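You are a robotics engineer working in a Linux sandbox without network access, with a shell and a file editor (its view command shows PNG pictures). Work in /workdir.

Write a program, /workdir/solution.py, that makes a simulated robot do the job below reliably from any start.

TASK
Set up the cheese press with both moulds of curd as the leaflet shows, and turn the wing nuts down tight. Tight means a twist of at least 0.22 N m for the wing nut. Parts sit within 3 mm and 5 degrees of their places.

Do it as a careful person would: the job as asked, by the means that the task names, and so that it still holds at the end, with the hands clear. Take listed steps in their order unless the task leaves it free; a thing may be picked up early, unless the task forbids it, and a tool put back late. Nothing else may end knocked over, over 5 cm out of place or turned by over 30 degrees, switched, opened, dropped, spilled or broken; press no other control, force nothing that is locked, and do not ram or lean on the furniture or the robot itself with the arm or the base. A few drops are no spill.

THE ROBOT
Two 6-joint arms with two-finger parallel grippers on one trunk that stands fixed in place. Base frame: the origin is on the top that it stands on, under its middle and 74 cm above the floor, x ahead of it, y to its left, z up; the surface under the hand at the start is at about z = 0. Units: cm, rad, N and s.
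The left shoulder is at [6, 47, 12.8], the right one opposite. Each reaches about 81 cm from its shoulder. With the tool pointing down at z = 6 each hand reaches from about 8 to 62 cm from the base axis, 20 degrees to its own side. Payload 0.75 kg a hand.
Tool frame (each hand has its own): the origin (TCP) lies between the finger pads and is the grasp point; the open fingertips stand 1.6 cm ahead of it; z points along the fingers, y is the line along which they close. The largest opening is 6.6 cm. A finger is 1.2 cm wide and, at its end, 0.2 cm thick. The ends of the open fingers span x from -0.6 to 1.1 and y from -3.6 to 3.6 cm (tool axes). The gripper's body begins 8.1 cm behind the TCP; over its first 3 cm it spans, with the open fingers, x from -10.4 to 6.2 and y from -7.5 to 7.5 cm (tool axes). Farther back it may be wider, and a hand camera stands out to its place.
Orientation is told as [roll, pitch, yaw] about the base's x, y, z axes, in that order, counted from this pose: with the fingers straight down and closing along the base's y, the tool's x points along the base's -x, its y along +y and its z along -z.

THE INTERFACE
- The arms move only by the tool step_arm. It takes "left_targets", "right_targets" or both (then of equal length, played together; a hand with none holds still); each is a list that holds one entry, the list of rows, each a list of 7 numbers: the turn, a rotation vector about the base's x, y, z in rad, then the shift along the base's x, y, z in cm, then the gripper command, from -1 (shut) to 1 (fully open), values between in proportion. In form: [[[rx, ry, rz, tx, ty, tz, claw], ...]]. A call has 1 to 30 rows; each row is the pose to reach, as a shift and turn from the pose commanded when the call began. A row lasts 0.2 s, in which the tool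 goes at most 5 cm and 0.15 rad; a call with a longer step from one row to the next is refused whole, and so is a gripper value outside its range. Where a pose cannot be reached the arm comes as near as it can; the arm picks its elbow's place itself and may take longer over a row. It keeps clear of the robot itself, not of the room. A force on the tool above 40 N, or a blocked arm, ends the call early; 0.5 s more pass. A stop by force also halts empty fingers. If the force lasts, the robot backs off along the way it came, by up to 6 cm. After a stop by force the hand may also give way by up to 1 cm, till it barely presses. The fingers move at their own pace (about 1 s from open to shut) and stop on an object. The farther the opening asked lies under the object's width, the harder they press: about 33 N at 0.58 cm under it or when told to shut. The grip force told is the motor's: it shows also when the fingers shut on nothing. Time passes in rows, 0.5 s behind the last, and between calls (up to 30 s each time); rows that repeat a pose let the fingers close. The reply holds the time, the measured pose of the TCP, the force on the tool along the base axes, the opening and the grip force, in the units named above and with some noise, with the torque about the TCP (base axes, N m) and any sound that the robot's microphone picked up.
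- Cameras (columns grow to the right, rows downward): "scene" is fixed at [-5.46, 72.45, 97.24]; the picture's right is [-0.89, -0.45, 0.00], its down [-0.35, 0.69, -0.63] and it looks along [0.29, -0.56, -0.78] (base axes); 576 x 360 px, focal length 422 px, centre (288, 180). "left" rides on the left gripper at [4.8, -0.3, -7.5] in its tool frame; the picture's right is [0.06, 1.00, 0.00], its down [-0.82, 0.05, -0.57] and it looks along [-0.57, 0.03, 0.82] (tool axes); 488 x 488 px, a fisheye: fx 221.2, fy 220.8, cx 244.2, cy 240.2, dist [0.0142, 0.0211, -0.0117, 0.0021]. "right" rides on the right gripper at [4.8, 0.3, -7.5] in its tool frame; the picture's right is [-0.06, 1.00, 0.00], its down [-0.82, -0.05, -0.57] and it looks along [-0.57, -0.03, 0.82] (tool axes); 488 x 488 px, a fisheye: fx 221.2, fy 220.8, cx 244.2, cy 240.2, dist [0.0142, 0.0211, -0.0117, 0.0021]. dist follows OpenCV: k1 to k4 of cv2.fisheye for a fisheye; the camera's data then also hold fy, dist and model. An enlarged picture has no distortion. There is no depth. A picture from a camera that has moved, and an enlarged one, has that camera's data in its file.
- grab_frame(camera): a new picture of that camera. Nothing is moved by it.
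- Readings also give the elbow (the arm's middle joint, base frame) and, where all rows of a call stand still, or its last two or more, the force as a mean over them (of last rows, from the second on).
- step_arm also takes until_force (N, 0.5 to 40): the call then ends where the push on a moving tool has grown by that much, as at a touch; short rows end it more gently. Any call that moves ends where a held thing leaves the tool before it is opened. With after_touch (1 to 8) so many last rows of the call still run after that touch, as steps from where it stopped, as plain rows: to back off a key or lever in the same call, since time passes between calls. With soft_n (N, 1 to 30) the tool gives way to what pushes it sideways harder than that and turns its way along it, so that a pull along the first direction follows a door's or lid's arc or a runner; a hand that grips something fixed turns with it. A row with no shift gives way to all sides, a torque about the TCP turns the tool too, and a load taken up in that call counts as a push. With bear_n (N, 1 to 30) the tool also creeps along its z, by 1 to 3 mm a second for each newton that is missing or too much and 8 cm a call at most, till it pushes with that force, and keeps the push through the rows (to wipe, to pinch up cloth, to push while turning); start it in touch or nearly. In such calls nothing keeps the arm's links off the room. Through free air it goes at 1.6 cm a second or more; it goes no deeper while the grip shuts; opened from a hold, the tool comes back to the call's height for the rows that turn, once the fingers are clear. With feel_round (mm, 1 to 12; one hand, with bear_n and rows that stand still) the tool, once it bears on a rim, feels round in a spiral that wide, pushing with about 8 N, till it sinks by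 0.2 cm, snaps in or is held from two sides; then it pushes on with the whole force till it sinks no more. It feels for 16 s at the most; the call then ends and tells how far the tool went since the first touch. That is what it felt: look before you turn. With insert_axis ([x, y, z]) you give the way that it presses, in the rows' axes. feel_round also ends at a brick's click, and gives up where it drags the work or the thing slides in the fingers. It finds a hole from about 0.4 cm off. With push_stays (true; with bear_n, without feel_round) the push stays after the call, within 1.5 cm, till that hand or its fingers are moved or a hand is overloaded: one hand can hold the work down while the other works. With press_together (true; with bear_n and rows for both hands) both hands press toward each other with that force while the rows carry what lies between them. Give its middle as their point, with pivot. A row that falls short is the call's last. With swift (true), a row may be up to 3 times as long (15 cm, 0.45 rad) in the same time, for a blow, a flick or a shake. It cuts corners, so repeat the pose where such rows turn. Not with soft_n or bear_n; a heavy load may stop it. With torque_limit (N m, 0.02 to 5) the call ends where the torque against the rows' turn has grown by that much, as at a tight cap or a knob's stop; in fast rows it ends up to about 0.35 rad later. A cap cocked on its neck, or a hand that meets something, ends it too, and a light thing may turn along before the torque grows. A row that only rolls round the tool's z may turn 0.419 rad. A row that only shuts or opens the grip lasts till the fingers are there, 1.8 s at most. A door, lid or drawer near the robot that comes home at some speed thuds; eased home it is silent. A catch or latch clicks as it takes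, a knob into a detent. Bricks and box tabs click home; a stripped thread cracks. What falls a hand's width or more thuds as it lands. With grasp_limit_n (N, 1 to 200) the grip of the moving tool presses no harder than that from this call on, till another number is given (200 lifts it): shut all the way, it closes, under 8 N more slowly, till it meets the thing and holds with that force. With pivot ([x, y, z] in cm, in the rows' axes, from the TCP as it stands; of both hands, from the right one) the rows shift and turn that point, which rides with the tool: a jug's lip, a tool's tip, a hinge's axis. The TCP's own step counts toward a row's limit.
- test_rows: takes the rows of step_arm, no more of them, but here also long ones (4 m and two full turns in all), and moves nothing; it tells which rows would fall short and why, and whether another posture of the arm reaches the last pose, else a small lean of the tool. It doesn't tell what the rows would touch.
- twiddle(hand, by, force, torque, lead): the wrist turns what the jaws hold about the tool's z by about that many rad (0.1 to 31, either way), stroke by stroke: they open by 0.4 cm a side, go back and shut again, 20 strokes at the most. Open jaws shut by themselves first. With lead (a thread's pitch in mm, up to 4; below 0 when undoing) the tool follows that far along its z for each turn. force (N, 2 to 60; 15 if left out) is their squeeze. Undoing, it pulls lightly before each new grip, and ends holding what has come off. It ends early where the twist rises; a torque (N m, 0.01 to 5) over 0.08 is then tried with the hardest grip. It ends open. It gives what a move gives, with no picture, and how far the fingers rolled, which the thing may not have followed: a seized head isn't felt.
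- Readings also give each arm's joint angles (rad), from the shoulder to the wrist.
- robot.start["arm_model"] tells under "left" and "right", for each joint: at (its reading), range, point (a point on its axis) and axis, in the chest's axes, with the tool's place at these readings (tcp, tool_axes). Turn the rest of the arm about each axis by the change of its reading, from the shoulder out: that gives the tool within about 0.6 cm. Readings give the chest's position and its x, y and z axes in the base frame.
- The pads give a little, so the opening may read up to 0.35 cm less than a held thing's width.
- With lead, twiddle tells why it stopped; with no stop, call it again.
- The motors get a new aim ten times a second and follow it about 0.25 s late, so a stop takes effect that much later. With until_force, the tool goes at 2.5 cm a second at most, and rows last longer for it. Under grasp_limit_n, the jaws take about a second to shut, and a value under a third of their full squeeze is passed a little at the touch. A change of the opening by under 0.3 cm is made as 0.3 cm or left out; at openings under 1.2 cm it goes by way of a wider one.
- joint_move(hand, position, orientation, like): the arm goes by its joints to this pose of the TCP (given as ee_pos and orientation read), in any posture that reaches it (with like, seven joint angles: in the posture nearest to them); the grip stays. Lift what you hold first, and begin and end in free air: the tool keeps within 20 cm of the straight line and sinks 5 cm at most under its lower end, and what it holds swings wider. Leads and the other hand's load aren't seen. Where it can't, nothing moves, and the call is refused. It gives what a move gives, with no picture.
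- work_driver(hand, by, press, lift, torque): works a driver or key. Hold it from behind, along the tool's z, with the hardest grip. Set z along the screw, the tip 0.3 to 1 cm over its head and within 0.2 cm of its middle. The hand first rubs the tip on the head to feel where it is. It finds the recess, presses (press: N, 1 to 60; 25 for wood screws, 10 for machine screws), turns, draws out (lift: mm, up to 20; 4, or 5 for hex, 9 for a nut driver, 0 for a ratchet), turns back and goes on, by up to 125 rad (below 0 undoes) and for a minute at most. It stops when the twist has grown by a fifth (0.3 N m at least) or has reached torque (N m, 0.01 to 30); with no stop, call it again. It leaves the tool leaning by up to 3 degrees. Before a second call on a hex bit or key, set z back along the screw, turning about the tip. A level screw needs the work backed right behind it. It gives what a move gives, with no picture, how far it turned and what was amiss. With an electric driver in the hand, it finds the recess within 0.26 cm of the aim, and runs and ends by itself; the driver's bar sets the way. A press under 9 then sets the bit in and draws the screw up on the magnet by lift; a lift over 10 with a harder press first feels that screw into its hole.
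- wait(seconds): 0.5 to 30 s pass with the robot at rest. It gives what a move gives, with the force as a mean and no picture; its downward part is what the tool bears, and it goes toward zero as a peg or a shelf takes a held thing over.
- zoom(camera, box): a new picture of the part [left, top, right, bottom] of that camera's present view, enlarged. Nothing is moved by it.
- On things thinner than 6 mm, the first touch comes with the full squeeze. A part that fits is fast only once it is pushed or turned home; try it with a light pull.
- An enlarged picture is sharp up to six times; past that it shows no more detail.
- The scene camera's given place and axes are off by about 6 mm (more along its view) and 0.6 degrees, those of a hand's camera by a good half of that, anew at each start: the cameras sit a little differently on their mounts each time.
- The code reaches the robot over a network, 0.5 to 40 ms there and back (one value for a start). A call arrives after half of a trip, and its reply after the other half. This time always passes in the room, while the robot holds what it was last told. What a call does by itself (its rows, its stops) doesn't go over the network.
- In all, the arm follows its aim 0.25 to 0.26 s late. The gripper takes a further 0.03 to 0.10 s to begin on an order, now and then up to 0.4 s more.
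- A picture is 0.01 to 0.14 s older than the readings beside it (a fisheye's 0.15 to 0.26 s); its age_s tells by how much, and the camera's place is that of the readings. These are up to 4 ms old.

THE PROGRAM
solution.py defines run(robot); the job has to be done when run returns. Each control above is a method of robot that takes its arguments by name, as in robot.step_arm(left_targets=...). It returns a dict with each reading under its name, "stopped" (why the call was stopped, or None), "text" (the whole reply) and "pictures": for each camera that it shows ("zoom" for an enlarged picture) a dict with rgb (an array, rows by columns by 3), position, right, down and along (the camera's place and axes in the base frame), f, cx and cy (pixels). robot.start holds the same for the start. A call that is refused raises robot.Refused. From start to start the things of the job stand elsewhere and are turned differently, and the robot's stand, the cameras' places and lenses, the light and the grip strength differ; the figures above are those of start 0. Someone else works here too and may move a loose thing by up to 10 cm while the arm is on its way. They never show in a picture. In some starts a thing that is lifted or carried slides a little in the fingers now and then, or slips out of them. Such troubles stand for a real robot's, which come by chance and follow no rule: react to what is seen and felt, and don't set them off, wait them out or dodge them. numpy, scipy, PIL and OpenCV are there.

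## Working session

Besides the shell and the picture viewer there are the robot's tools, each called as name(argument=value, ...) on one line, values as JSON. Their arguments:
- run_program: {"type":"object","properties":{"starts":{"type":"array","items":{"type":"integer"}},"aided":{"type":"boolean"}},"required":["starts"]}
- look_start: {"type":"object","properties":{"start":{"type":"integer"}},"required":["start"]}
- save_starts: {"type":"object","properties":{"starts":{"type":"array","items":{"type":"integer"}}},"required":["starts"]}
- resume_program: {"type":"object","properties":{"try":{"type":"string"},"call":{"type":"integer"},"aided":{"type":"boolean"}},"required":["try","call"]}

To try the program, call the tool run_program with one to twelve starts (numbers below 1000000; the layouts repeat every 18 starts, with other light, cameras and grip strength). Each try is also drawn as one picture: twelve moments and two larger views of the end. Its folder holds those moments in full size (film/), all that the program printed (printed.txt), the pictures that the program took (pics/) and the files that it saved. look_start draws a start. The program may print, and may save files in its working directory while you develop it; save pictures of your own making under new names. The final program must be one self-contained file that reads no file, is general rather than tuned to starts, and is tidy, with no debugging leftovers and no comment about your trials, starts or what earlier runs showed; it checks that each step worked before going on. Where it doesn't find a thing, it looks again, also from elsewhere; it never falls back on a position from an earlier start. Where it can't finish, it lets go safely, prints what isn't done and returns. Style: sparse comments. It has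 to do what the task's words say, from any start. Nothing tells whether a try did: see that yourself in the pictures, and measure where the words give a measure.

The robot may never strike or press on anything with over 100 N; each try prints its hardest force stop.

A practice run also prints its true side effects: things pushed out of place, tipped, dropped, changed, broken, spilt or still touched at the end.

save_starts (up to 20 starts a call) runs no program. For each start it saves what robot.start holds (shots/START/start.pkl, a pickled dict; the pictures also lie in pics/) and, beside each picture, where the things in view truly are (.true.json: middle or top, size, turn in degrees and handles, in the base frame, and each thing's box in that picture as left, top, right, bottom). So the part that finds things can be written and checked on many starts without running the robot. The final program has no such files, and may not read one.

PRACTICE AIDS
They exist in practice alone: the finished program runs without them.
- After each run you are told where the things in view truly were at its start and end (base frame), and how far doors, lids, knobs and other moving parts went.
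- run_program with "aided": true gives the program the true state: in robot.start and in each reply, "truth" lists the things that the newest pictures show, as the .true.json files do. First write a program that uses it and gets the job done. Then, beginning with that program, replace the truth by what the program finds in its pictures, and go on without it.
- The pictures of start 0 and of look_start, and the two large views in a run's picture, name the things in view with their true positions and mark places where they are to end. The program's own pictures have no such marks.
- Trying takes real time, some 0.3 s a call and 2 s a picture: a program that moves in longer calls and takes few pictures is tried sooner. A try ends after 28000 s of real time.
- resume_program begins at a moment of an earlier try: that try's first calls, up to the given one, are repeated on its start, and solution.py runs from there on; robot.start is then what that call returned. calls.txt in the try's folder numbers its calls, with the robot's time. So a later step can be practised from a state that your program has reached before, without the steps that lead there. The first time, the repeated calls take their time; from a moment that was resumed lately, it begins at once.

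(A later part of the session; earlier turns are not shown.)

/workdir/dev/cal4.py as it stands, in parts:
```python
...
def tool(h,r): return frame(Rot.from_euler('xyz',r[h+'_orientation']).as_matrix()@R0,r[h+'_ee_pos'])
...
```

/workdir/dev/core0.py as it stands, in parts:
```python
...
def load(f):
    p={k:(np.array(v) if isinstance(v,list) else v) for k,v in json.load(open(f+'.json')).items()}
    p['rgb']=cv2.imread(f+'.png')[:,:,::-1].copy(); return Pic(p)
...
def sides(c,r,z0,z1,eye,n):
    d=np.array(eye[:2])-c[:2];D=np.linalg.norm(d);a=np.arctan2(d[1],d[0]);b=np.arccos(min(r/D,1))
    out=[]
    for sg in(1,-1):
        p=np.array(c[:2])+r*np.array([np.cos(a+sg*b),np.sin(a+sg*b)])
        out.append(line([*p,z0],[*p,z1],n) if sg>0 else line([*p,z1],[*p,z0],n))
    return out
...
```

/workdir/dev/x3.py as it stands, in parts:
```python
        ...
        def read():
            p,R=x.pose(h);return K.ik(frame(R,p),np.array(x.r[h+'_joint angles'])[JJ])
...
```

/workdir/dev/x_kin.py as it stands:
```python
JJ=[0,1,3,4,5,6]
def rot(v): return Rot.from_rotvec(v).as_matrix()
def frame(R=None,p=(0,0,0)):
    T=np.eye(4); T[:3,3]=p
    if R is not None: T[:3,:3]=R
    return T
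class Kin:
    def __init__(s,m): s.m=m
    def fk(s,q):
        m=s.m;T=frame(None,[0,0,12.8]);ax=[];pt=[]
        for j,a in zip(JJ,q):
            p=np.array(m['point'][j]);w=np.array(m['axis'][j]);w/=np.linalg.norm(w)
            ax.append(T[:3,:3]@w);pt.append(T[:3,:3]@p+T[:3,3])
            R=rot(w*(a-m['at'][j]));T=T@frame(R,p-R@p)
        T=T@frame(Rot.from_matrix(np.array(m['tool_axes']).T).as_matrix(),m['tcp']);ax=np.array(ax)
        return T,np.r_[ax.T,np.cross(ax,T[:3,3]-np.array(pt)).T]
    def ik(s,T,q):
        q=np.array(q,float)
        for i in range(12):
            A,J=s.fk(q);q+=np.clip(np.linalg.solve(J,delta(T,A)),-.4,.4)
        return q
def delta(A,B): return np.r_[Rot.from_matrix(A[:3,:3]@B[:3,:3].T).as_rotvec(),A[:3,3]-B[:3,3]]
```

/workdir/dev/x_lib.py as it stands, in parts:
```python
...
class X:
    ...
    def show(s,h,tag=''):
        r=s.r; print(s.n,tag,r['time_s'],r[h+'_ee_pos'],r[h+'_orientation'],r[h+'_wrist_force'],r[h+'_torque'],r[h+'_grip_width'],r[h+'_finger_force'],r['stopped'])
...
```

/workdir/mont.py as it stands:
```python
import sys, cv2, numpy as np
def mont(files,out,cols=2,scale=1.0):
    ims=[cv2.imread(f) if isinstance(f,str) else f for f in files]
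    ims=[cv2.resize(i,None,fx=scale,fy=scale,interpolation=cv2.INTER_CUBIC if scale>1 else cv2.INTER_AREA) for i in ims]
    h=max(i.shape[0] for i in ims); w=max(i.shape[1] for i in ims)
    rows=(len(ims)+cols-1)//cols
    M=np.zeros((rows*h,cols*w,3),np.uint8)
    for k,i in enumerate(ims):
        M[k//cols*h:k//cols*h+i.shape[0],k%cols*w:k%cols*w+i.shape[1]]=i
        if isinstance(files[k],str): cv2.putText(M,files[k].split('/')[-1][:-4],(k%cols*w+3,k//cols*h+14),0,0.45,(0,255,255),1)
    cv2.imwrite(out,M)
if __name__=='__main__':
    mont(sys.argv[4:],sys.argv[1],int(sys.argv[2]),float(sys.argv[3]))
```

View /workdir/tmp/a.png

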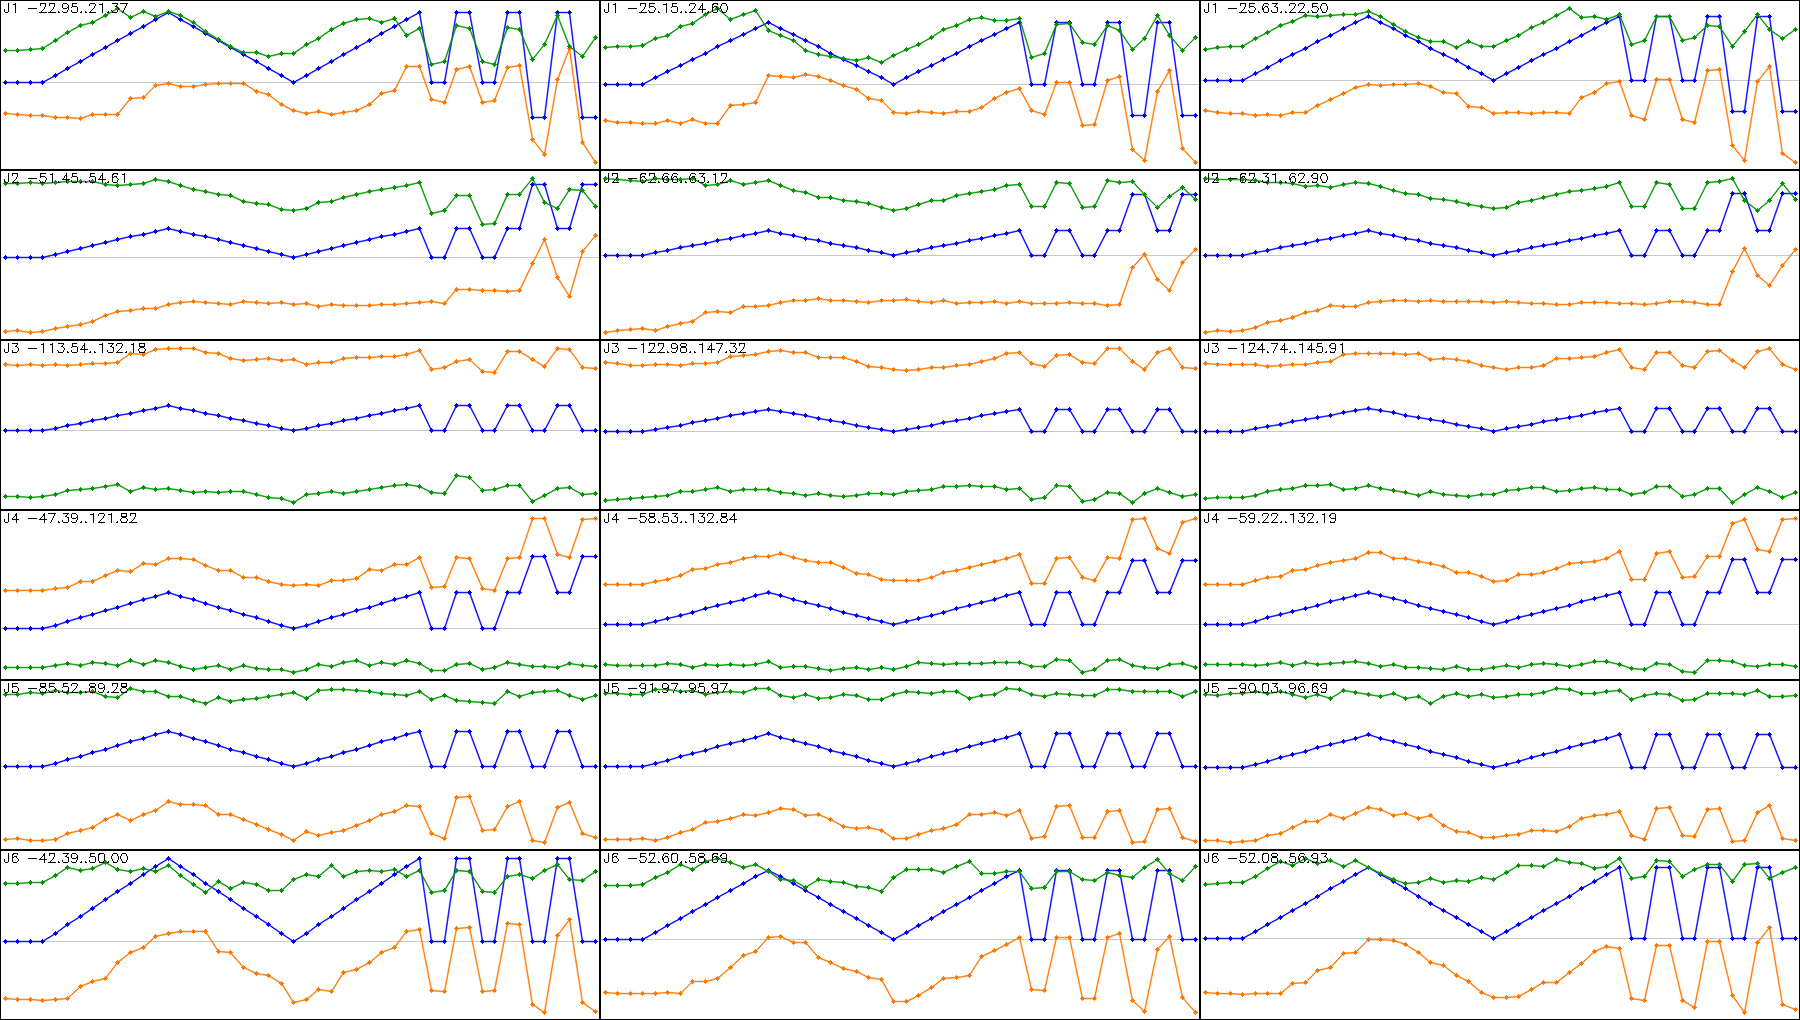

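```bash
cd /workdir; python3 - <<'E'
import pickle,numpy as np
np.set_printoptions(precision=1,suppress=True,linewidth=200)
L=pickle.load(open('runs/005_start7/log.pkl','rb'))
seen=set()
for n,name,k,r in L:
    ex=[l for l in r['text'].split('\n') if not l.startswith(('left','right','chest','time_s','taken')) and 'times' not in l]
    if ex or r['stopped']: print(n,name,r['stopped'],ex,r.get('left_ee_pos'),r.get('right_ee_pos'))
for s in (7,61):
  o=pickle.load(open(f'runs/005_start{s}/fr.pkl','rb'))
  o=[a for a in o if a[0]=='right' and a[1] not in('go','grip')]
  E=np.array([a[3]-a[4] for a in o])*1e3;m=E[4:34].mean(0)
  for i,a in enumerate(o):
    if s==7 or i>33: print(a[1],a[2],E[i]-m,(a[4]-o[i-1][4])*1e3,a[5])
E
```

```text
rest 63.1 [-6.   5.9 -9.4 -2.3  0.2 -4.9] [ 13.9 -66.    6.2 -79.1  -1.7   7.2] [-1.4, -2.9, -0.9]
rest 64.7 [-5.8  5.4 -8.2 -2.3 -0.4 -4.8] [-0.1  0.5 -1.2  0.   0.6 -0.1] [-0.7, -3.3, -0.3]
rest 66.2 [-5.5  6.3 -9.6 -2.4  2.1 -4.3] [-0.4 -0.9  1.4  0.2 -2.5 -0.5] [-2.4, -2.8, -0.6]
rest 67.7 [-5.4  5.8 -8.5 -2.4  1.5 -4.3] [-0.1  0.5 -1.2  0.   0.6 -0.1] [-0.4, -1.7, -0.1]
stair 68.4 [-2.9  6.2 -5.3 -0.2  4.8  0.1] [-0.4  1.6  0.9  1.7  0.6  0.6] [-1.2, -3.5, -0.7]
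stair 69.1 [-0.8  6.8  0.4  2.3  2.3  4.9] [-0.1  1.3 -1.7  1.5  6.6  0.2] [-0.5, -1.1, -0.2]
stair 70.0 [ 1.3  7.3  2.7 -0.   2.4  2.8] [-0.1  1.6  1.7  6.3  3.9  7.2] [0.6, -1.3, 0.1]
stair 70.8 [2.2 7.3 4.7 3.5 3.4 4.5] [1.1 2.  1.9 0.5 3.  3.3] [1.2, 0.6, 0.9]
stair 71.5 [ 4.1  4.8  8.1  1.5 -1.8  7.8] [0.1 4.5 0.7 6.  9.2 1.7] [0.0, -0.5, 0.4]
stair 72.2 [ 6.3  4.  11.  -0.  -3.8  3.4] [-0.2  2.7  1.1  5.5  6.   9.4] [-0.2, -1.2, 1.5]
stair 72.9 [3.7 5.3 0.  5.4 7.4 2.2] [ 4.6  0.7 14.9 -1.4 -7.2  6.2] [0.5, 0.0, 1.2]
stair 73.6 [5.3 5.9 5.7 0.7 3.9 4. ] [ 0.4  1.5 -1.7  8.7  7.5  3.2] [0.5, 1.7, 1.6]
stair 74.5 [3.9 8.1 2.1 5.  3.8 2.4] [ 3.3 -0.2  7.7 -0.3  4.1  6.6] [0.0, 0.2, 0.9]
stair 75.3 [ 5.4  7.2  4.   2.6 -2.5  5.7] [ 0.5  2.9  2.1  6.4 10.2  1.6] [-0.9, -1.0, 0.2]
stair 76.0 [ 4.3  4.1  0.5 -1.6 -2.8 -0.1] [-0.9  1.2 -0.6  0.2 -3.7  0.8] [-0.5, -0.5, 0.8]
stair 76.7 [ 2.2  1.5 -2.4 -4.6 -7.2 -5.2] [ 0.1  0.6 -1.  -1.   0.3  0.1] [-1.0, -2.9, -1.0]
stair 77.4 [ -0.4  -0.1  -0.5  -2.  -10.2 -10.4] [ 0.6 -0.4 -5.9 -6.7 -1.   0.2] [-0.4, -2.9, -1.9]
stair 78.1 [-2.6 -1.6 -2.7 -0.1 -3.  -3.6] [  0.2  -0.5  -1.8  -5.8 -11.2 -11.8] [-0.3, -0.5, -0.7]
stair 79.0 [-4.7 -2.8 -0.1 -4.5 -7.5 -7.6] [ 0.  -0.8 -6.6  0.3  0.5 -0.9] [-0.1, -0.8, -0.6]
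stair 79.7 [-6.5 -6.5 -0.8 -0.7 -6.2 -3.9] [-0.1  1.6 -3.3 -7.8 -5.3 -8.7] [-1.3, -1.4, -1.2]
stair 80.4 [-6.3 -7.9 -5.9 -3.9 -4.8 -5.4] [-2.2 -0.6  1.2 -0.8 -5.4 -3.5] [-0.3, 0.2, -0.5]
stair 81.1 [ -7.6  -9.  -10.7  -4.3  -2.7  -9.2] [-0.8 -0.8  0.8 -3.6 -6.1 -1.2] [0.5, 0.0, -0.8]
stair 81.8 [ -6.7 -12.  -12.   -4.8  -0.4  -8.9] [-2.8  1.  -2.7 -3.5 -6.3 -5.2] [0.3, 0.4, -2.0]
stair 82.6 [ -6.8 -12.6 -17.4  -7.3   2.2  -2.6] [ -2.   -1.4   1.4  -1.5  -6.6 -11.3] [-1.4, 0.6, -1.5]
stair 83.3 [ -4.1 -11.3  -6.1  -5.   -4.5   0.5] [-0.7  0.7 -7.3  1.7 10.7  1.9] [-0.4, -1.7, -2.1]
stair 84.0 [-2.5 -7.4 -4.6  0.7  4.6 -0.6] [ 0.4 -1.9  2.5 -1.7 -5.1  6.1] [1.8, 2.1, 0.3]
stair 84.7 [ 0.2 -7.  -1.1 -0.9  5.1  5.8] [-0.7  1.5  0.5  5.6  3.5 -1.5] [2.0, 3.3, 1.3]
stair 85.4 [ 1.7 -3.6 -3.9  2.6  6.1 -0.8] [ 0.5 -1.3  6.8  0.4  3.  11.6] [2.4, 3.8, 1.5]
stair 86.1 [ 3.1 -1.8 -1.4  5.1  4.8  2.2] [0.6 0.1 1.6 1.6 5.3 1.9] [1.5, 2.8, 1.5]
stair 86.8 [ 3.4 -0.1  2.6 -0.7  3.8  3. ] [ 1.7  0.3 -0.   9.8  5.1  4.3] [1.2, 2.2, 0.7]
stair 87.6 [2.1 1.4 5.5 3.6 0.7 2.1] [ 3.3  0.5  1.1 -0.3  7.1  5.8] [0.1, 0.3, -0.4]
stair 88.3 [3.4 3.1 8.9 0.8 0.5 3.9] [0.6 0.3 0.6 6.8 4.2 3.2] [-0.3, -0.5, -0.2]
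stair 89.0 [-1.4  4.5 11.   4.8 -1.3 -0.4] [ 6.9  0.6  1.9 -0.   5.8  9.3] [0.3, 1.0, 1.8]
stair 89.7 [0.5 6.3 7.8 2.1 2.9 3.2] [ 0.1  0.2  7.2  6.8 -0.2  1.4] [-0.4, 0.7, 1.0]
jump 90.8 [-10.  -14.8  -2.3  -5.6  -6.2 -10.2] [ -9.5   1.1 -29.9 -32.3 -30.9 -36.5] [-0.2, -0.1, -1.1]
rest 91.5 [ -9.2 -13.2  -4.6  -6.   -0.6  -9.2] [-0.8 -1.7  2.3  0.4 -5.6 -1. ] [0.0, 0.4, -0.3]
jump 92.4 [ 1.2 -2.8 25.   1.2 -7.3  3.1] [ 9.6  9.6 10.4 32.8 46.7 37.7] [1.0, 0.8, 0.3]
rest 93.1 [ 0.6 -2.8 22.3  2.2 -7.5  2.5] [ 0.6  0.   2.7 -1.1  0.2  0.6] [0.7, 0.3, 1.1]
jump 94.0 [ -9.1 -22.5   1.7  -4.1  -9.4  -9.5] [-10.3  -0.3 -19.4 -33.7 -38.1 -38. ] [-0.7, -0.3, -1.2]
rest 94.7 [ -9.8 -22.2   3.3  -2.2 -10.1 -10.2] [ 0.7 -0.3 -1.6 -1.9  0.7  0.7] [0.1, -0.3, -1.1]
jump 95.7 [ 0.8 -1.6  8.8  3.2  3.1 -0.4] [ 9.3 -0.6 34.5 34.7 26.8 40.2] [1.1, 1.2, 1.5]
rest 96.4 [ 0.3 -2.1  9.3  1.4 -2.   0.5] [ 0.5  0.5 -0.5  1.7  5.1 -1. ] [0.9, -0.2, -0.4]
jump 97.4 [ -8.4   9.5 -17.   -1.3   2.4  -1.6] [-21.3  18.4 -13.7  42.7 -44.4 -47.9] [-0.9, -3.4, -0.2]
dither 103.7 [-4.1 -7.4 -7.  -1.7  3.6  2.9] [ -4.3  16.8 -10.    0.4  -1.2  -4.5] [1.2, 1.5, 0.5]
jump 104.6 [  4.3 -11.3   4.   -1.8   4.7   6.9] [ 21.6 -26.1  29.  -39.9  38.9  46. ] [1.8, 4.3, 1.2]
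dither 111.0 [-4.8  1.8  6.   2.2 -1.4 -2.5] [  9.1 -13.1  -2.   -4.    6.1   9.4] [0.4, 0.0, 1.0]
jump 111.9 [-7.6  1.1 -5.5  0.1 -5.5 -2.7] [-27.2  30.7 -28.5  42.1 -35.8 -49.7] [-2.1, -3.2, -1.7]
dither 118.2 [ -2.1 -10.   -3.2  -1.4  -1.5   2.3] [-5.5 11.1 -2.3  1.5 -4.1 -5. ] [-0.1, 0.1, -0.8]
jump 91.2 [ -7.4 -12.4 -15.2  -1.4  -1.7 -11.2] [ -7.3  -1.8 -20.  -35.1 -34.1 -37.5] [-0.4, -0.8, -0.8]
rest 92.0 [ -6.2 -12.3 -10.8  -1.6  -4.3 -10.2] [-1.2 -0.1 -4.4  0.2  2.6 -1. ] [-0.9, 0.1, -0.7]
jump 92.9 [ 3.3  7.2 10.3  7.4 -0.4  1.1] [10.5  0.5 18.9 31.  36.1 38.7] [1.1, 0.7, 1.4]
rest 93.6 [ 3.4  6.9  8.   6.5 -1.8  1. ] [-0.1  0.4  2.3  0.8  1.4  0.1] [1.2, 0.5, 0.8]
jump 94.5 [ -2.6 -12.5 -17.7  -8.2  -3.1  -4.5] [-14.   -0.7 -14.3 -25.3 -38.7 -44.5] [-0.1, 0.1, -2.4]
rest 95.2 [ -3.1 -12.1 -15.1  -4.5  -2.7  -5. ] [ 0.5 -0.3 -2.6 -3.7 -0.4  0.5] [-0.8, 0.0, -2.5]
jump 96.2 [ 2.8  9.4 -2.3  6.6  4.9  1. ] [14.1 -1.6 27.3 28.9 32.4 44.1] [0.4, 1.3, 1.9]
rest 96.9 [ 1.3  8.  -3.2  7.6  4.5 -1.5] [ 1.5  1.5  0.8 -1.   0.5  2.5] [0.8, 1.3, 1.8]
jump 97.8 [ -4.9   8.4 -18.8  -0.3   2.6  -3. ] [-23.8  29.6 -24.3  47.9 -38.1 -48.5] [-1.7, -4.3, -1.3]
dither 104.2 [-1.4 -2.5 -4.7 -2.5  2.   4.4] [ -3.4  10.8 -14.2   2.2   0.5  -7.4] [-1.2, 1.7, 0.4]
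jump 105.1 [  6.3 -12.4   4.4  -4.    2.6   9.9] [ 22.3 -20.   30.9 -38.5  39.4  44.6] [0.9, 4.4, 0.3]
dither 111.4 [-0.4 -3.4 -2.8  1.3  2.   0.2] [ 6.7 -9.   7.2 -5.3  0.6  9.6] [0.7, 0.1, -0.8]
jump 112.3 [-5.3  3.8 -8.8  2.8 -3.4 -5.3] [-25.1  22.7 -34.   38.6 -34.5 -44.5] [-2.3, -3.9, -2.2]
dither 118.7 [-0.9 -6.3 -6.4 -2.   2.5  5. ] [ -4.4  10.1  -2.4   4.8  -5.9 -10.3] [0.9, 2.0, 0.5]
```

```bash
cd /workdir; cat dev/x_lib.py dev/x_kin.py > tmp/xl.py; python3 - <<'E'
import sys; sys.path.insert(0,'tmp')
from xl import *
np.set_printoptions(precision=2,suppress=True,linewidth=200)
AM=pickle.load(open('shots/7/start.pkl','rb'))['arm_model']
o=pickle.load(open('runs/005_start7/fr.pkl','rb'))
for a in o:
    if a[1]=='go':
        K=Kin(AM[a[0]]);print(a[0],a[2],a[3],K.fk(a[3])[0][:3,3],delta(K.fk(a[3])[0],K.fk(a[4])[0]))
E
```

```text
right 3.4 [ 0.98 -0.47  1.92  0.    1.7  -0.02] [ 18.  -29.2  26. ] [-0.   -0.    0.   -0.21 -0.04 -0.02]
right 16.3 [ 0.98 -0.47  1.92  0.    1.7  -0.02] [ 18.  -29.2  26. ] [-0.    0.   -0.   -0.04 -0.02 -0.  ]
right 21.4 [ 1.03  0.04  1.49 -0.    1.62 -0.17] [ 25.  -15.2  24. ] [ 0.01 -0.01  0.01  0.04  0.44  0.25]
right 25.6 [ 0.95  0.06  1.52  0.44  1.67 -0.24] [ 20.  -13.2  24. ] [-0.    0.01  0.    0.09 -0.08  0.09]
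right 29.3 [ 1.1   0.66  0.62 -0.32  2.27 -0.3 ] [ 30.  -10.2  24. ] [-0.05 -0.05 -0.01  0.24  0.5   0.49]
right 33.5 [ 1.04 -0.32  1.92  0.07  1.15 -0.17] [ 22.  -17.2  24. ] [-0.04 -0.01 -0.04  0.39  0.23  0.63]
right 37.6 [ 1.08  0.16  1.33 -0.    1.65 -1.32] [ 25.  -11.2  24. ] [ 0.01 -0.08 -0.01  0.33  0.63  0.6 ]
right 41.7 [1.08 0.16 1.33 0.   1.65 0.98] [ 25.  -11.2  24. ] [-0.02  0.04 -0.03  0.09  0.26  0.92]
right 45.9 [ 1.38 -0.04  1.71 -0.2   1.24  0.72] [17.  -9.2 21. ] [-0.04  0.02 -0.03  0.4   0.32  0.91]
right 50.0 [ 0.76 -0.14  1.79  0.07  1.56 -0.75] [ 27.  -25.2  21. ] [-0.05 -0.05 -0.02  0.46  0.03  0.45]
right 54.1 [ 1.19  0.25  1.34 -0.26  1.79 -0.84] [ 25.  -13.2  21. ] [-0.01 -0.07 -0.    0.46  0.65  0.5 ]
right 58.3 [ 1.15  0.08  1.3  -0.24  2.03  0.24] [ 23.  -19.2  29. ] [-0.03 -0.02 -0.04  0.55 -0.03  0.96]
right 61.6 [ 1.15  0.4   1.08  0.    1.67 -0.05] [25. -4. 21.] [-0.04 -0.03 -0.03  0.69  0.5   0.78]
right 121.9 [ 0.14 -0.42  1.75  0.    1.82  0.13] [ 28. -44.  30.] [-0.04  0.04 -0.04  0.18 -0.03  0.01]
left 125.2 [ 1.17 -0.17  1.66  0.    1.66  0.17] [18.  18.8 26. ] [-0.   -0.   -0.01 -0.16  0.16  0.01]
left 138.4 [ 1.17 -0.17  1.66  0.    1.66  0.17] [18.  18.8 26. ] [-0.   -0.   -0.   -0.11  0.09  0.05]
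left 143.5 [ 1.15  0.39  1.   -0.    1.76 -0.05] [25.   4.8 24. ] [-0.01 -0.01  0.    0.33 -0.08  0.42]
left 147.7 [ 1.45  0.44  0.98 -0.45  1.81  0.16] [20.   2.8 24. ] [-0.01 -0.01  0.01 -0.22 -0.24  0.44]
left 150.0 [1.05 1.24 0.18 0.36 2.61 0.3 ] [24.88  6.76  9.66] [ 0.24  0.47  0.13  3.77  3.55 -5.65]
left 154.2 [ 1.19  1.37 -1.21  0.01  2.58 -0.  ] [22.   6.8 24. ] [ 0.32  0.38 -0.18  3.44  3.69 -4.82]
left 158.3 [ 1.18  1.05 -0.28 -0.    2.37 -1.22] [25.   0.8 24. ] [ 0.5  -0.16 -0.08  3.73  3.32 -4.97]
left 161.8 [ 1.18  1.05 -0.28  0.    2.37  1.08] [25.   0.8 24. ] [-0.14  0.53  0.38  3.43  3.55 -4.6 ]
left 166.0 [ 1.43  1.35 -0.85 -0.29  2.4   0.48] [17.  -1.2 21. ] [ 0.09  0.56  0.3   3.61  3.61 -4.15]
left 170.1 [ 1.04  1.41 -1.18 -0.32  2.85 -0.77] [27.  14.8 21. ] [ 0.45  0.19  0.42  3.77  3.4  -4.88]
left 174.2 [ 1.26  1.1  -0.2  -0.38  2.47 -1.01] [25.   2.8 21. ] [ 0.47 -0.2   0.39  3.52  3.12 -5.01]
left 178.4 [ 1.    1.09 -0.58  0.77  2.65  0.9 ] [23.   8.8 29. ] [ 0.31  0.5   0.23  3.37  3.62 -4.27]
left 181.7 [ 1.15  1.27 -0.68 -0.    2.56 -0.05] [25.  4. 21.] [ 0.41  0.34  0.36  3.53  3.09 -5.53]
left 191.6 [ 0.14  1.11 -1.35 -0.    3.39  0.13] [28. 44. 30.] [-0.17  0.51  0.37  3.46  3.37 -5.74]
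```

```bash
cd /workdir; mkdir -p src; cat > src/a_base.py <<'E'
"""Assemble the cheese press with two arms, guided by the hand cameras."""
import itertools

import cv2
import numpy as np
from scipy.spatial import ConvexHull
from scipy.spatial.transform import Rotation

inv, norm, rad = np.linalg.inv, np.linalg.norm, np.radians
UP = np.array([0.0, 0.0, 1.0])


class Trouble(Exception):
    """A step did not work; it may be tried again."""


# ---------------------------------------------------------------- poses

def turn(v):
    return Rotation.from_rotvec(v).as_matrix()


def frame(p=(0, 0, 0), v=(0, 0, 0)):
    T = np.eye(4)
    T[:3, :3], T[:3, 3] = turn(v), p
    return T


def flat(x, y, z=0.0, yaw=0.0):
    return frame((x, y, z), (0, 0, yaw))


def apply(T, P):
    return np.asarray(P) @ T[:3, :3].T + T[:3, 3]


def nudged(T, d):
    """T turned about its own origin by d[:3] and shifted by d[3:], in base axes."""
    N = T.copy()
    N[:3, :3] = turn(d[:3]) @ T[:3, :3]
    N[:3, 3] += d[3:]
    return N


def shifted(T, d):
    return nudged(T, np.r_[0, 0, 0, d])


def gap(A, B):
    """The nudge that takes B to A."""
    return np.r_[Rotation.from_matrix(A[:3, :3] @ B[:3, :3].T).as_rotvec(), A[:3, 3] - B[:3, 3]]


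def yaw_of(T):
    return np.arctan2(T[1, 0], T[0, 0])


def tilt_of(T):
    return np.arccos(np.clip(T[2, 2], -1, 1))


def wrap(a, period=2 * np.pi):
    return (a + period / 2) % period - period / 2


def hand_pose(p, yaw, lean=0.0):
    """Fingers down, turned by yaw and leaning about their closing line, away from the camera."""
    return frame(p, (0, 0, yaw)) @ frame(v=(0, np.pi - lean, 0))


def jacobian(f, n, h=1e-5):
    f0 = f(np.zeros(n))
    return f0, np.stack([(f(h * e) - f0) / h for e in np.eye(n)], -1)


class Chain:
    """Kinematics of one arm."""
    JOINTS = [0, 1, 3, 4, 5, 6]

    def __init__(self, model, chest):
        self.chest = frame(chest)
        self.at, self.range, self.points, axes = (
            np.array(model[k], float)[self.JOINTS] for k in ("at", "range", "point", "axis"))
        self.axes = axes / norm(axes, axis=1, keepdims=True)
        self.tool = frame(model["tcp"], Rotation.from_matrix(np.array(model["tool_axes"]).T).as_rotvec())
        self.shoulder = apply(self.chest, self.points[1])

    def links(self, q):
        """The tool's pose, and each joint's axis and a point on it."""
        T, axes, points = self.chest, [], []
        for R, w, p in zip(turn(self.axes * (q - self.at)[:, None]), self.axes, self.points):
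            axes.append(T[:3, :3] @ w)
            points.append(apply(T, p))
            step = np.eye(4)
            step[:3, :3], step[:3, 3] = R, p - R @ p
            T = T @ step
        return T @ self.tool, np.array(axes), np.array(points)

    def pose(self, q):
        return self.links(q)[0]

    def motion(self, q):
        T, axes, points = self.links(q)
        return T, np.r_[axes.T, np.cross(axes, T[:3, 3] - points).T]

    def refine(self, T, q):
        for _ in range(14):
            A, J = self.motion(q)
            d = gap(T, A)
            if norm(d) < 1e-4:
                return q
            step = np.linalg.lstsq(J, d, rcond=1e-5)[0]
            q = q + step * min(1, 0.5 / np.abs(step).max())
        return None

    def solve(self, T):
        """Joint angles for T with the elbow up and the wrist unflipped, or None."""
        wrist = apply(T, apply(inv(self.tool), self.points[4])) - self.shoulder
        upper, fore = (norm(self.points[b] - self.points[a]) for a, b in ((1, 2), (2, 4)))
        span = norm(wrist)
        if span > 0.995 * (upper + fore):
            return None
        bend = np.arccos(np.clip((span ** 2 - upper ** 2 - fore ** 2) / (2 * upper * fore), -1, 1))
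        bearing = np.arctan2(wrist[1], wrist[0])
        raised = np.arctan2(norm(wrist[:2]), wrist[2]) - bend / 2
        roll = wrap(np.arctan2(-T[0, 1], T[1, 1]) - bearing)
        q = np.array([bearing * np.sign(self.axes[0, 2]), raised, bend, 0, np.pi - raised - bend, 0])
        q[4] -= np.arcsin(np.clip(T[:2, 2] @ wrist[:2] / norm(wrist[:2]), -1, 1))
        q[5] = roll * np.sign(self.axes[5] @ -self.tool[:3, 2])
        q = self.refine(T, q)
        return q if q is not None and q[2] > 0 else None

    def within(self, q, margin=0.06):
        return bool(np.all(q > self.range[:, 0] + margin) and np.all(q < self.range[:, 1] - margin))
E
cat > src/b_shapes.py <<'E'


# ---------------------------------------------------------------- shapes

class Solid:
    """A convex body."""

    def __init__(self, corners):
        self.corners = np.array(corners, float)
        self.planes = np.unique(ConvexHull(self.corners).equations.round(5), axis=0)

    def outside(self, P):
        """About how far each point lies outside."""
        return (P @ self.planes[:, :3].T + self.planes[:, 3]).max(-1)

    def hides(self, eye, P, grow):
        a = self.planes[:, :3] @ eye + self.planes[:, 3] - grow
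        b = P @ self.planes[:, :3].T + self.planes[:, 3] - grow
        t = a / np.where(np.abs(a - b) < 1e-9, 1e-9, a - b)
        enter = np.where(b < a, t, 0).max(1).clip(0)
        leave = np.where(b < a, 1, t).min(1).clip(None, 1)
        return enter < leave


def block(x, y, z):
    """A box; a single number stands for a span to both sides."""
    return Solid(list(itertools.product(*((-s, s) if np.isscalar(s) else s for s in (x, y, z)))))


def drum(r, z0, z1, at=(0, 0)):
    a = np.arange(20) * np.pi / 10
    return Solid([(at[0] + r * np.cos(t), at[1] + r * np.sin(t), z) for t in a for z in (z0, z1)])


def line(a, b, n):
    """Points on an edge, each with the edge's direction."""
    a, b = np.array(a, float), np.array(b, float)
    t = (np.arange(n)[:, None] + 0.75) / (n + 0.5)
    return np.c_[a + t * (b - a), np.tile((b - a) / norm(b - a), (n, 1))]


def circle(r, z, n, at=(0, 0)):
    a = (np.arange(n) + 0.5) * 2 * np.pi / n
    return np.c_[at[0] + r * np.cos(a), at[1] + r * np.sin(a), np.full(n, z), -np.sin(a), np.cos(a), 0 * a]


def oblong(x, y, z, per_cm, corner=0.0):
    nx, ny = int(2 * x * per_cm), int(2 * y * per_cm)
    return np.vstack([line((corner - x, s * y, z), (x - corner, s * y, z), nx) for s in (1, -1)]
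                     + [line((s * x, corner - y, z), (s * x, y - corner, z), ny) for s in (1, -1)])


class Shape:
    """What the cameras know of a thing: sharp edges, round sides, and the solids that hide things."""

    def __init__(self, edges, solids, sides=(), skin=None, colour=None, period=None):
        self.edges, self.solids, self.sides = np.vstack(edges), solids, sides
        self.skin = None if skin is None else skin[:, :3]
        self.colour, self.period = colour, period
        corners = np.vstack([s.corners for s in solids])
        self.radius, self.height = norm(corners[:, :2], axis=1).max(), corners[:, 2].max()

    def outline(self, eye):
        """The edge points that can be seen from eye, in the thing's own frame."""
        parts = [self.edges]
        for at, r, z0, z1, n in self.sides:
            d = eye[:2] - at
            if norm(d) > r * 1.2:
                for a in np.arctan2(d[1], d[0]) + np.arccos(r / norm(d)) * np.array([1, -1]):
                    x, y = at[0] + r * np.cos(a), at[1] + r * np.sin(a)
                    parts.append(line((x, y, z0), (x, y, z1), n))
        E = np.vstack(parts)
        for solid in self.solids:
            E = E[~solid.hides(eye, E[:, :3], -0.02)]
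        return E


AXIS = (0.0, 0.0)
RODS = ((10.8, 0.0), (-10.8, 0.0))
BASE_TOP, SHOULDER, ROD_TIP = 2.0, 13.8, 15.65

PRESS = Shape(
    [oblong(13, 7, BASE_TOP, 1.3), oblong(13, 7, 0, 0.6), oblong(8.65, 5.15, BASE_TOP, 0.9)]
    + [circle(0.28, ROD_TIP, 10, at) for at in RODS],
    [block(13, 7, (0, BASE_TOP))] + [drum(0.57, BASE_TOP, SHOULDER, at) for at in RODS]
    + [drum(0.38, SHOULDER, ROD_TIP - 0.15, at) for at in RODS],
    [(at, 0.585, 4, SHOULDER - 0.2, 14) for at in RODS] + [(at, 0.395, SHOULDER + 0.4, ROD_TIP - 0.3, 4) for at in RODS],
    oblong(12, 6, BASE_TOP, 0.5), "wood", np.pi)
E
cat > src/c_vision.py <<'E'


# ---------------------------------------------------------------- vision

class Picture:
    def __init__(self, data):
        self.rgb = cv2.GaussianBlur(data["rgb"].astype(np.float32), (0, 0), 0.6)
        self.focal = np.array([data["f"], data.get("fy", data["f"])])
        self.centre = np.array([data["cx"], data["cy"]])
        self.dist = data.get("dist")
        axes = np.column_stack([data["right"], data["down"], data["along"]])
        self.told = frame(data["position"], Rotation.from_matrix(axes).as_rotvec())
        self.pose = self.told
        self.blockers = []
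        self.tensors = {}

    def pixel(self, P):
        """Where points in the camera's own frame show."""
        if self.dist is None:
            return P[..., :2] / np.maximum(P[..., 2:], 1e-3) * self.focal + self.centre
        r = norm(P[..., :2], axis=-1, keepdims=True) + 1e-9
        t = np.arctan2(r, P[..., 2:])
        return P[..., :2] / r * t * np.polyval([*self.dist[::-1], 1], t * t) * self.focal + self.centre

    def project(self, P):
        return self.pixel(apply(inv(self.pose), P))

    def shows(self, uv, margin=4):
        ok = np.all((uv > margin) & (uv < np.array(self.rgb.shape[1::-1]) - margin), -1)
        if self.dist is not None:
            ok &= norm(uv - self.centre, axis=-1) < 1.08 * self.focal[0]
        return ok

    def clear(self, P, others=()):
        """Which points are in view, with no finger or other thing before them."""
        ok = self.shows(self.project(P))
        for pose, solids in itertools.chain(self.blockers, others):
            back = inv(pose)
            eye, local = apply(back, self.pose[:3, 3]), apply(back, P)
            for solid in solids:
                ok &= ~solid.hides(eye, local, 0.08) | (solid.outside(local) < 0.08) & ~solid.hides(eye, local, -0.02)
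        return ok

    def outline(self, shape, pose, others=()):
        E = shape.outline(apply(inv(pose), self.pose[:3, 3]))
        return E[self.clear(apply(pose, E[:, :3]), others)]

    def normals(self, E, pose):
        """The pixel of each edge point and the edge's normal there."""
        uv = self.project(apply(pose, E[:, :3]))
        t = self.project(apply(pose, E[:, :3] + 0.01 * E[:, 3:])) - uv
        return uv, t[:, ::-1] * (-1, 1) / (norm(t, axis=1, keepdims=True) + 1e-12)

    def scale(self, point):
        """Pixels for one cm at that point."""
        P = apply(inv(self.pose), point)
        return self.focal[0] / (norm(P) if self.dist is not None else max(P[2], 1.0))

    @staticmethod
    def sample(image, uv):
        uv = (uv - 0.5).astype(np.float32)
        return cv2.remap(image, uv[..., 0], uv[..., 1], cv2.INTER_LINEAR, borderMode=cv2.BORDER_REPLICATE)

    def find_edges(self, uv, n, reach):
        """The likeliest edge along each normal: its offset in pixels and a weight."""
        s = np.arange(-np.ceil(reach) - 1, np.ceil(reach) + 1.1, 0.5)
        path, along = uv[:, None] + s[None, :, None] * n[:, None], (n[:, ::-1] * (1, -1))[:, None]
        colours = sum(self.sample(self.rgb, path + k * along) for k in (-1.2, 0, 1.2)) / 3
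        slope = norm(colours[:, 2:] - colours[:, :-2], axis=2)
        a, b, c, s = slope[:, :-2], slope[:, 1:-1], slope[:, 2:], s[2:-2]
        strength = b / (colours[:, 2:-2].mean(2) + 60)
        merit = np.where((b >= a) & (b > c), strength / (strength + 0.06) * np.exp(-0.7 * (s / reach) ** 2), 0)
        i, j = np.arange(len(uv)), merit.argmax(1)
        offset = s[j] + 0.25 * (a - c)[i, j] / np.minimum((a - 2 * b + c)[i, j], -1e-6)
        return offset, np.where(merit[i, j] > 0, np.clip((strength[i, j] - 0.015) / 0.05, 0, 1), 0)

    def tensor(self, blur):
        """The local direction of edges, whatever their contrast."""
        blur = float(np.clip(2 ** (np.round(2 * np.log2(blur)) / 2), 0.7, 8))
        if blur not in self.tensors:
            image = np.log(cv2.GaussianBlur(self.rgb, (0, 0), 0.5 * blur) + 40)
            gx, gy = (cv2.Sobel(image, cv2.CV_32F, *d, scale=max(1, blur / 2) / 8) for d in ((1, 0), (0, 1)))
            xx, yy, xy = (cv2.GaussianBlur(p.sum(2), (0, 0), 0.6 * blur) for p in (gx * gx, gy * gy, gx * gy))
            self.tensors[blur] = np.dstack([xx - yy, 2 * xy]) / (xx + yy + 8e-4)[..., None]
        return self.tensors[blur]

    def match(self, shape, pose, nudges, blur, others=()):
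        """How well the picture's edges run along the shape's, for each nudge of its pose."""
        E = self.outline(shape, pose, others)
        if len(E) < 8:
            return np.full(len(nudges), -1.0)
        E = E[::len(E) // 100 + 1]
        R, back = turn(nudges[:, :3]) @ pose[:3, :3], inv(self.pose)
        P, Q = (apply(back, np.einsum("kij,nj->kni", R, L) + (pose[:3, 3] + nudges[:, 3:])[:, None])
                for L in (E[:, :3], E[:, :3] + 0.01 * E[:, 3:]))
        uv = self.pixel(P)
        t = self.pixel(Q) - uv
        t /= norm(t, axis=2, keepdims=True) + 1e-12
        S = self.sample(self.tensor(blur), uv)
        return ((S[..., 0] * (t[..., 1] ** 2 - t[..., 0] ** 2) - S[..., 1] * 2 * t[..., 0] * t[..., 1])
                * self.shows(uv)).mean(1)


def fit(picture, shape, pose, spread, reaches=(4, 2.5, 2, 1.5), others=()):
    """Fit a pose to the picture's edges. spread is the covariance of the nudge that is allowed.

    Gives the pose, its covariance, the share of the visible outline that was found, and that outline's size.
    """
    start, prior, cov, share, E = pose, inv(spread), spread, 0.0, []
    grain = max(1.0, (picture.focal[0] / 221) ** 0.5)
    for reach in np.array(reaches) * grain:
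        E = picture.outline(shape, pose, others)
        if len(E) < 8:
            return pose, spread, 0.0, len(E)
        uv, n = picture.normals(E, pose)
        offset, weight = picture.find_edges(uv, n, reach)
        _, J = jacobian(lambda d: (picture.project(apply(nudged(pose, d), E[:, :3])) * n).sum(1), 6)
        d, drift = np.zeros(6), gap(pose, start)
        for width in (0.6, 0.4, 0.3, 0.25):
            w = weight / (1 + ((J @ d - offset) / (width * reach)) ** 2) ** 1.5 / (0.45 * reach) ** 2
            cov = inv(J.T @ (J * w[:, None]) + prior)
            d = cov @ (J.T @ (w * offset) - prior @ drift)
        pose = nudged(pose, d)
        share = np.mean((np.abs(J @ d - offset) < 0.7 * grain) & (weight > 0.1))
    return pose, cov, share, len(E)


def spread_of(angles, lengths):
    return np.diag(np.r_[rad(np.broadcast_to(angles, 3)), np.broadcast_to(lengths, 3)] ** 2)
E
cat > dev/t1.py <<'E'
import sys,pickle,glob; sys.path[:0]=['/workdir','/workdir/dev']
exec(''.join(open(f'/workdir/src/{n}.py').read() for n in ('a_base','b_shapes','c_vision')))
from mont import mont
from scipy.optimize import least_squares
np.set_printoptions(precision=2,suppress=True,linewidth=200)
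ST=pickle.load(open('/workdir/shots/7/start.pkl','rb'))
CH={h:Chain(ST['arm_model'][h],[0,0,12.8]) for h in('left','right')}
def toolpose(r,h): return frame(r[h+'_ee_pos'],Rotation.from_euler('xyz',r[h+'_orientation']).as_rotvec())@frame(v=(0,np.pi,0))
def getlog(run):
    L=pickle.load(open(f'/workdir/runs/{run}/log.pkl','rb'));out=[];last=ST
    for n,name,k,r in L:
        if 'left_ee_pos' in r: last=r
        if name in('grab_frame','zoom') and k['camera']!='scene':
            h=k['camera'];p=Picture(list(r['pictures'].values())[0]);p.h=h;p.n=n;p.q=np.array(last[h+'_joint angles'])[Chain.JOINTS];p.w=last[h+'_grip_width'];p.tool=toolpose(last,h);out.append(p)
    return out
def campose(p,x): return CH[p.h].pose(p.q+x[:6])@frame(x[9:12],x[6:9])@inv(CH[p.h].pose(p.q))@p.told
def setfing(p,x):
    T=CH[p.h].pose(p.q+x[:6])@inv(CH[p.h].pose(p.q))@p.tool;p.true_tool=T
    p.blockers=[(T,[Solid([(a*xx,s*(p.w/2+yy),z) for a in(1,-1) for xx,ys,z in((.65,(-.05,.3),1.65),(2.2,(-.05,3.8),-4.5),(2.2,(-.05,3.8),-8)) for yy in ys]) for s in(1,-1)])]
def draw(p,items,scale=1,crop=None):
    im=cv2.resize(np.clip(p.rgb,0,255).astype(np.uint8)[:,:,::-1].copy(),None,fx=scale,fy=scale,interpolation=cv2.INTER_CUBIC)
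    for (shape,pose,*o),col in zip(items,itertools.cycle([(0,255,0),(255,0,255),(0,255,255),(255,255,0)])):
        E=p.outline(shape,pose,*o)
        if len(E):
          for u in p.project(apply(pose,E[:,:3])): cv2.circle(im,tuple((u*scale*4-2).astype(int)),4,col,-1,shift=2)
    return im
S0=np.r_[rad([2,1.5,1.5,3.5,2.5,2]),rad([.4]*3),[.3]*3]
def calibrate(pics,press0,x0):
    x=np.r_[x0['right'],x0['left'],press0];P=np.diag(np.r_[S0,S0,1,1,rad(2)]**2);out=[]
    for p in pics:
        o=0 if p.h=='right' else 12
        def seen(x): return campose(p,x0_[o:o+12])@inv(campose(p,x[o:o+12]))@flat(x[24],x[25],0,x[26])
        x0_=x.copy();p.pose=campose(p,x[o:o+12]);setfing(p,x[o:o+12])
        T0=seen(x);_,H=jacobian(lambda d:gap(seen(x+d),T0),27)
        _,G=jacobian(lambda d:gap(p.pose@inv(nudged(p.pose,d))@T0,T0),6)
        slack=G@spread_of(.1,.05)@G.T
        Sg=H@P@H.T+slack
        first=np.trace(Sg[3:,3:])>.3
        T,cov,share,n=fit(p,PRESS,T0,Sg,(14,10,6,4,2.5,2,1.5) if first else (4,2.5,2,1.5))
        d=gap(T,T0);K=P@H.T@inv(Sg)
        if share>.5 and n>60: x=x+K@d;P=P-K@(Sg-cov)@K.T
        out.append((p.n,share,n,*np.degrees(d[:3]),*d[3:]));p.seen=T
    return x,P,np.array(out)
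X0={'right':np.r_[rad([-1.4,.5,-1,4.2,1.2,-.4]),np.zeros(6)],'left':np.r_[rad([-1,.5,-.7,2.6,-1.6,-.2]),np.zeros(6)]}
if __name__=='__main__':
    import time
    for run in('004_start7','004_start43','005_start7','005_start61'):
        pics=[p for p in getlog(run) if p.dist is not None]
        pics=pics[:52] if run<'005' else pics[6:16]+pics[22:24]
        t=time.time();x,P,o=calibrate(pics,[25.3,-5.2,np.pi/2],X0)
        print(run,time.time()-t,'R',np.degrees(x[:9]),x[9:12],'L',np.degrees(x[12:21]),x[21:24],x[24:26],np.degrees(x[26]));print(' sd',np.degrees(np.sqrt(np.diag(P))[:9]),np.sqrt(np.diag(P))[[9,10,11,24,25]])
        if run=='004_start7': print(o[:12])
        k=o[:,0]>0;k[:5]=False;k[26:31]=False;print(' share',o[:,1].min(),o[:,1].mean(),'rms',o[k,3:].std(0))
E
python3 dev/t1.py
```

```text
004_start7 1.127530813217163 R [-1.72  0.62 -2.2   3.58  2.61 -0.39 -0.16  0.39 -0.03] [-0.46 -0.38  1.22] L [-0.48 -0.1  -0.24  2.44 -1.37 -0.09  0.01  0.05 -0.  ] [ 0.05 -0.02  0.17] [25.57 -5.24] 89.60880591148903
 sd [0.08 0.09 0.22 0.05 0.2  0.4  0.05 0.05 0.39] [0.02 0.02 0.11 0.05 0.04]
[[  2.     0.72 149.     1.16   0.9   -0.5   -0.25  -0.47   0.84]
 [  4.     0.78 252.     0.69  -1.36   0.06   0.02   1.44   0.17]
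 [  6.     0.8  210.    -0.24   0.19   0.06  -0.29  -0.24   0.12]
 [  8.     0.79 228.    -0.15   0.43   0.08  -0.24  -0.1    0.05]
 [ 10.     0.71 214.     0.04  -0.17   0.23   0.08   0.06   0.08]
 [ 12.     0.72 148.    -0.16   0.14  -0.01  -0.19  -0.28  -0.04]
 [ 14.     0.82 244.     0.13  -0.15   0.08   0.18   0.41   0.11]
 [ 16.     0.49 203.     0.13  -0.16   0.09   0.1    0.14   0.12]
 [ 18.     0.57 253.     0.07   0.03  -0.28   0.14   0.12   0.02]
 [ 20.     0.8  220.    -0.03   0.31  -0.08  -0.25  -0.09   0.05]
 [ 22.     0.89 232.    -0.14   0.27  -0.02  -0.23  -0.15   0.02]
 [ 24.     0.43 232.    -0.02   0.07  -0.08  -0.16   0.09   0.02]]
 share 0.43103448275862066 0.7910411446857951 rms [0.1  0.11 0.07 0.1  0.11 0.07]
004_start43 1.176581859588623 R [-1.42  0.67 -1.86  3.39  2.02  0.1  -0.23  0.78 -0.07] [-0.23 -0.47  0.93] L [-0.63  0.27 -0.03  2.34 -1.97 -0.03 -0.02 -0.04 -0.02] [-0.02  0.38  0.4 ] [25.73 -5.33] 89.89052786129461
 sd [0.08 0.09 0.22 0.05 0.2  0.4  0.05 0.05 0.39] [0.02 0.02 0.11 0.05 0.04]
 share 0.45064377682403434 0.8041890128358885 rms [0.12 0.07 0.06 0.1  0.11 0.07]
005_start7 0.27751946449279785 R [-2.15  0.3   0.09  4.11  0.58 -0.65  0.24 -0.33 -0.02] [-0.09 -0.02  0.36] L [-0.57  0.23 -0.02  2.59 -1.72 -0.43 -0.15  0.02  0.01] [ 0.39 -0.12 -0.28] [25.44 -4.95] 89.34427379248723
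 sd [0.29 0.14 0.19 0.06 0.12 0.41 0.06 0.08 0.39] [0.03 0.03 0.05 0.21 0.12]
 share 0.8232558139534883 0.8845886798811363 rms [0.19 0.08 0.14 0.32 0.23 0.09]
005_start61 0.29803919792175293 R [-1.91  0.34  0.08  4.17  0.51 -0.25  0.29  0.03  0.06] [ 0.4   0.24 -0.24] L [-0.15  1.01 -0.33  3.19 -1.01 -0.01 -0.1  -0.19 -0.01] [ 0.37  0.36 -0.37] [25.22 -4.85] 89.55003618743912
 sd [0.3  0.15 0.2  0.06 0.12 0.41 0.06 0.08 0.39] [0.04 0.03 0.05 0.22 0.12]
 share 0.7523364485981309 0.8304097287797725 rms [0.34 0.41 0.11 0.55 0.3  0.18]
```

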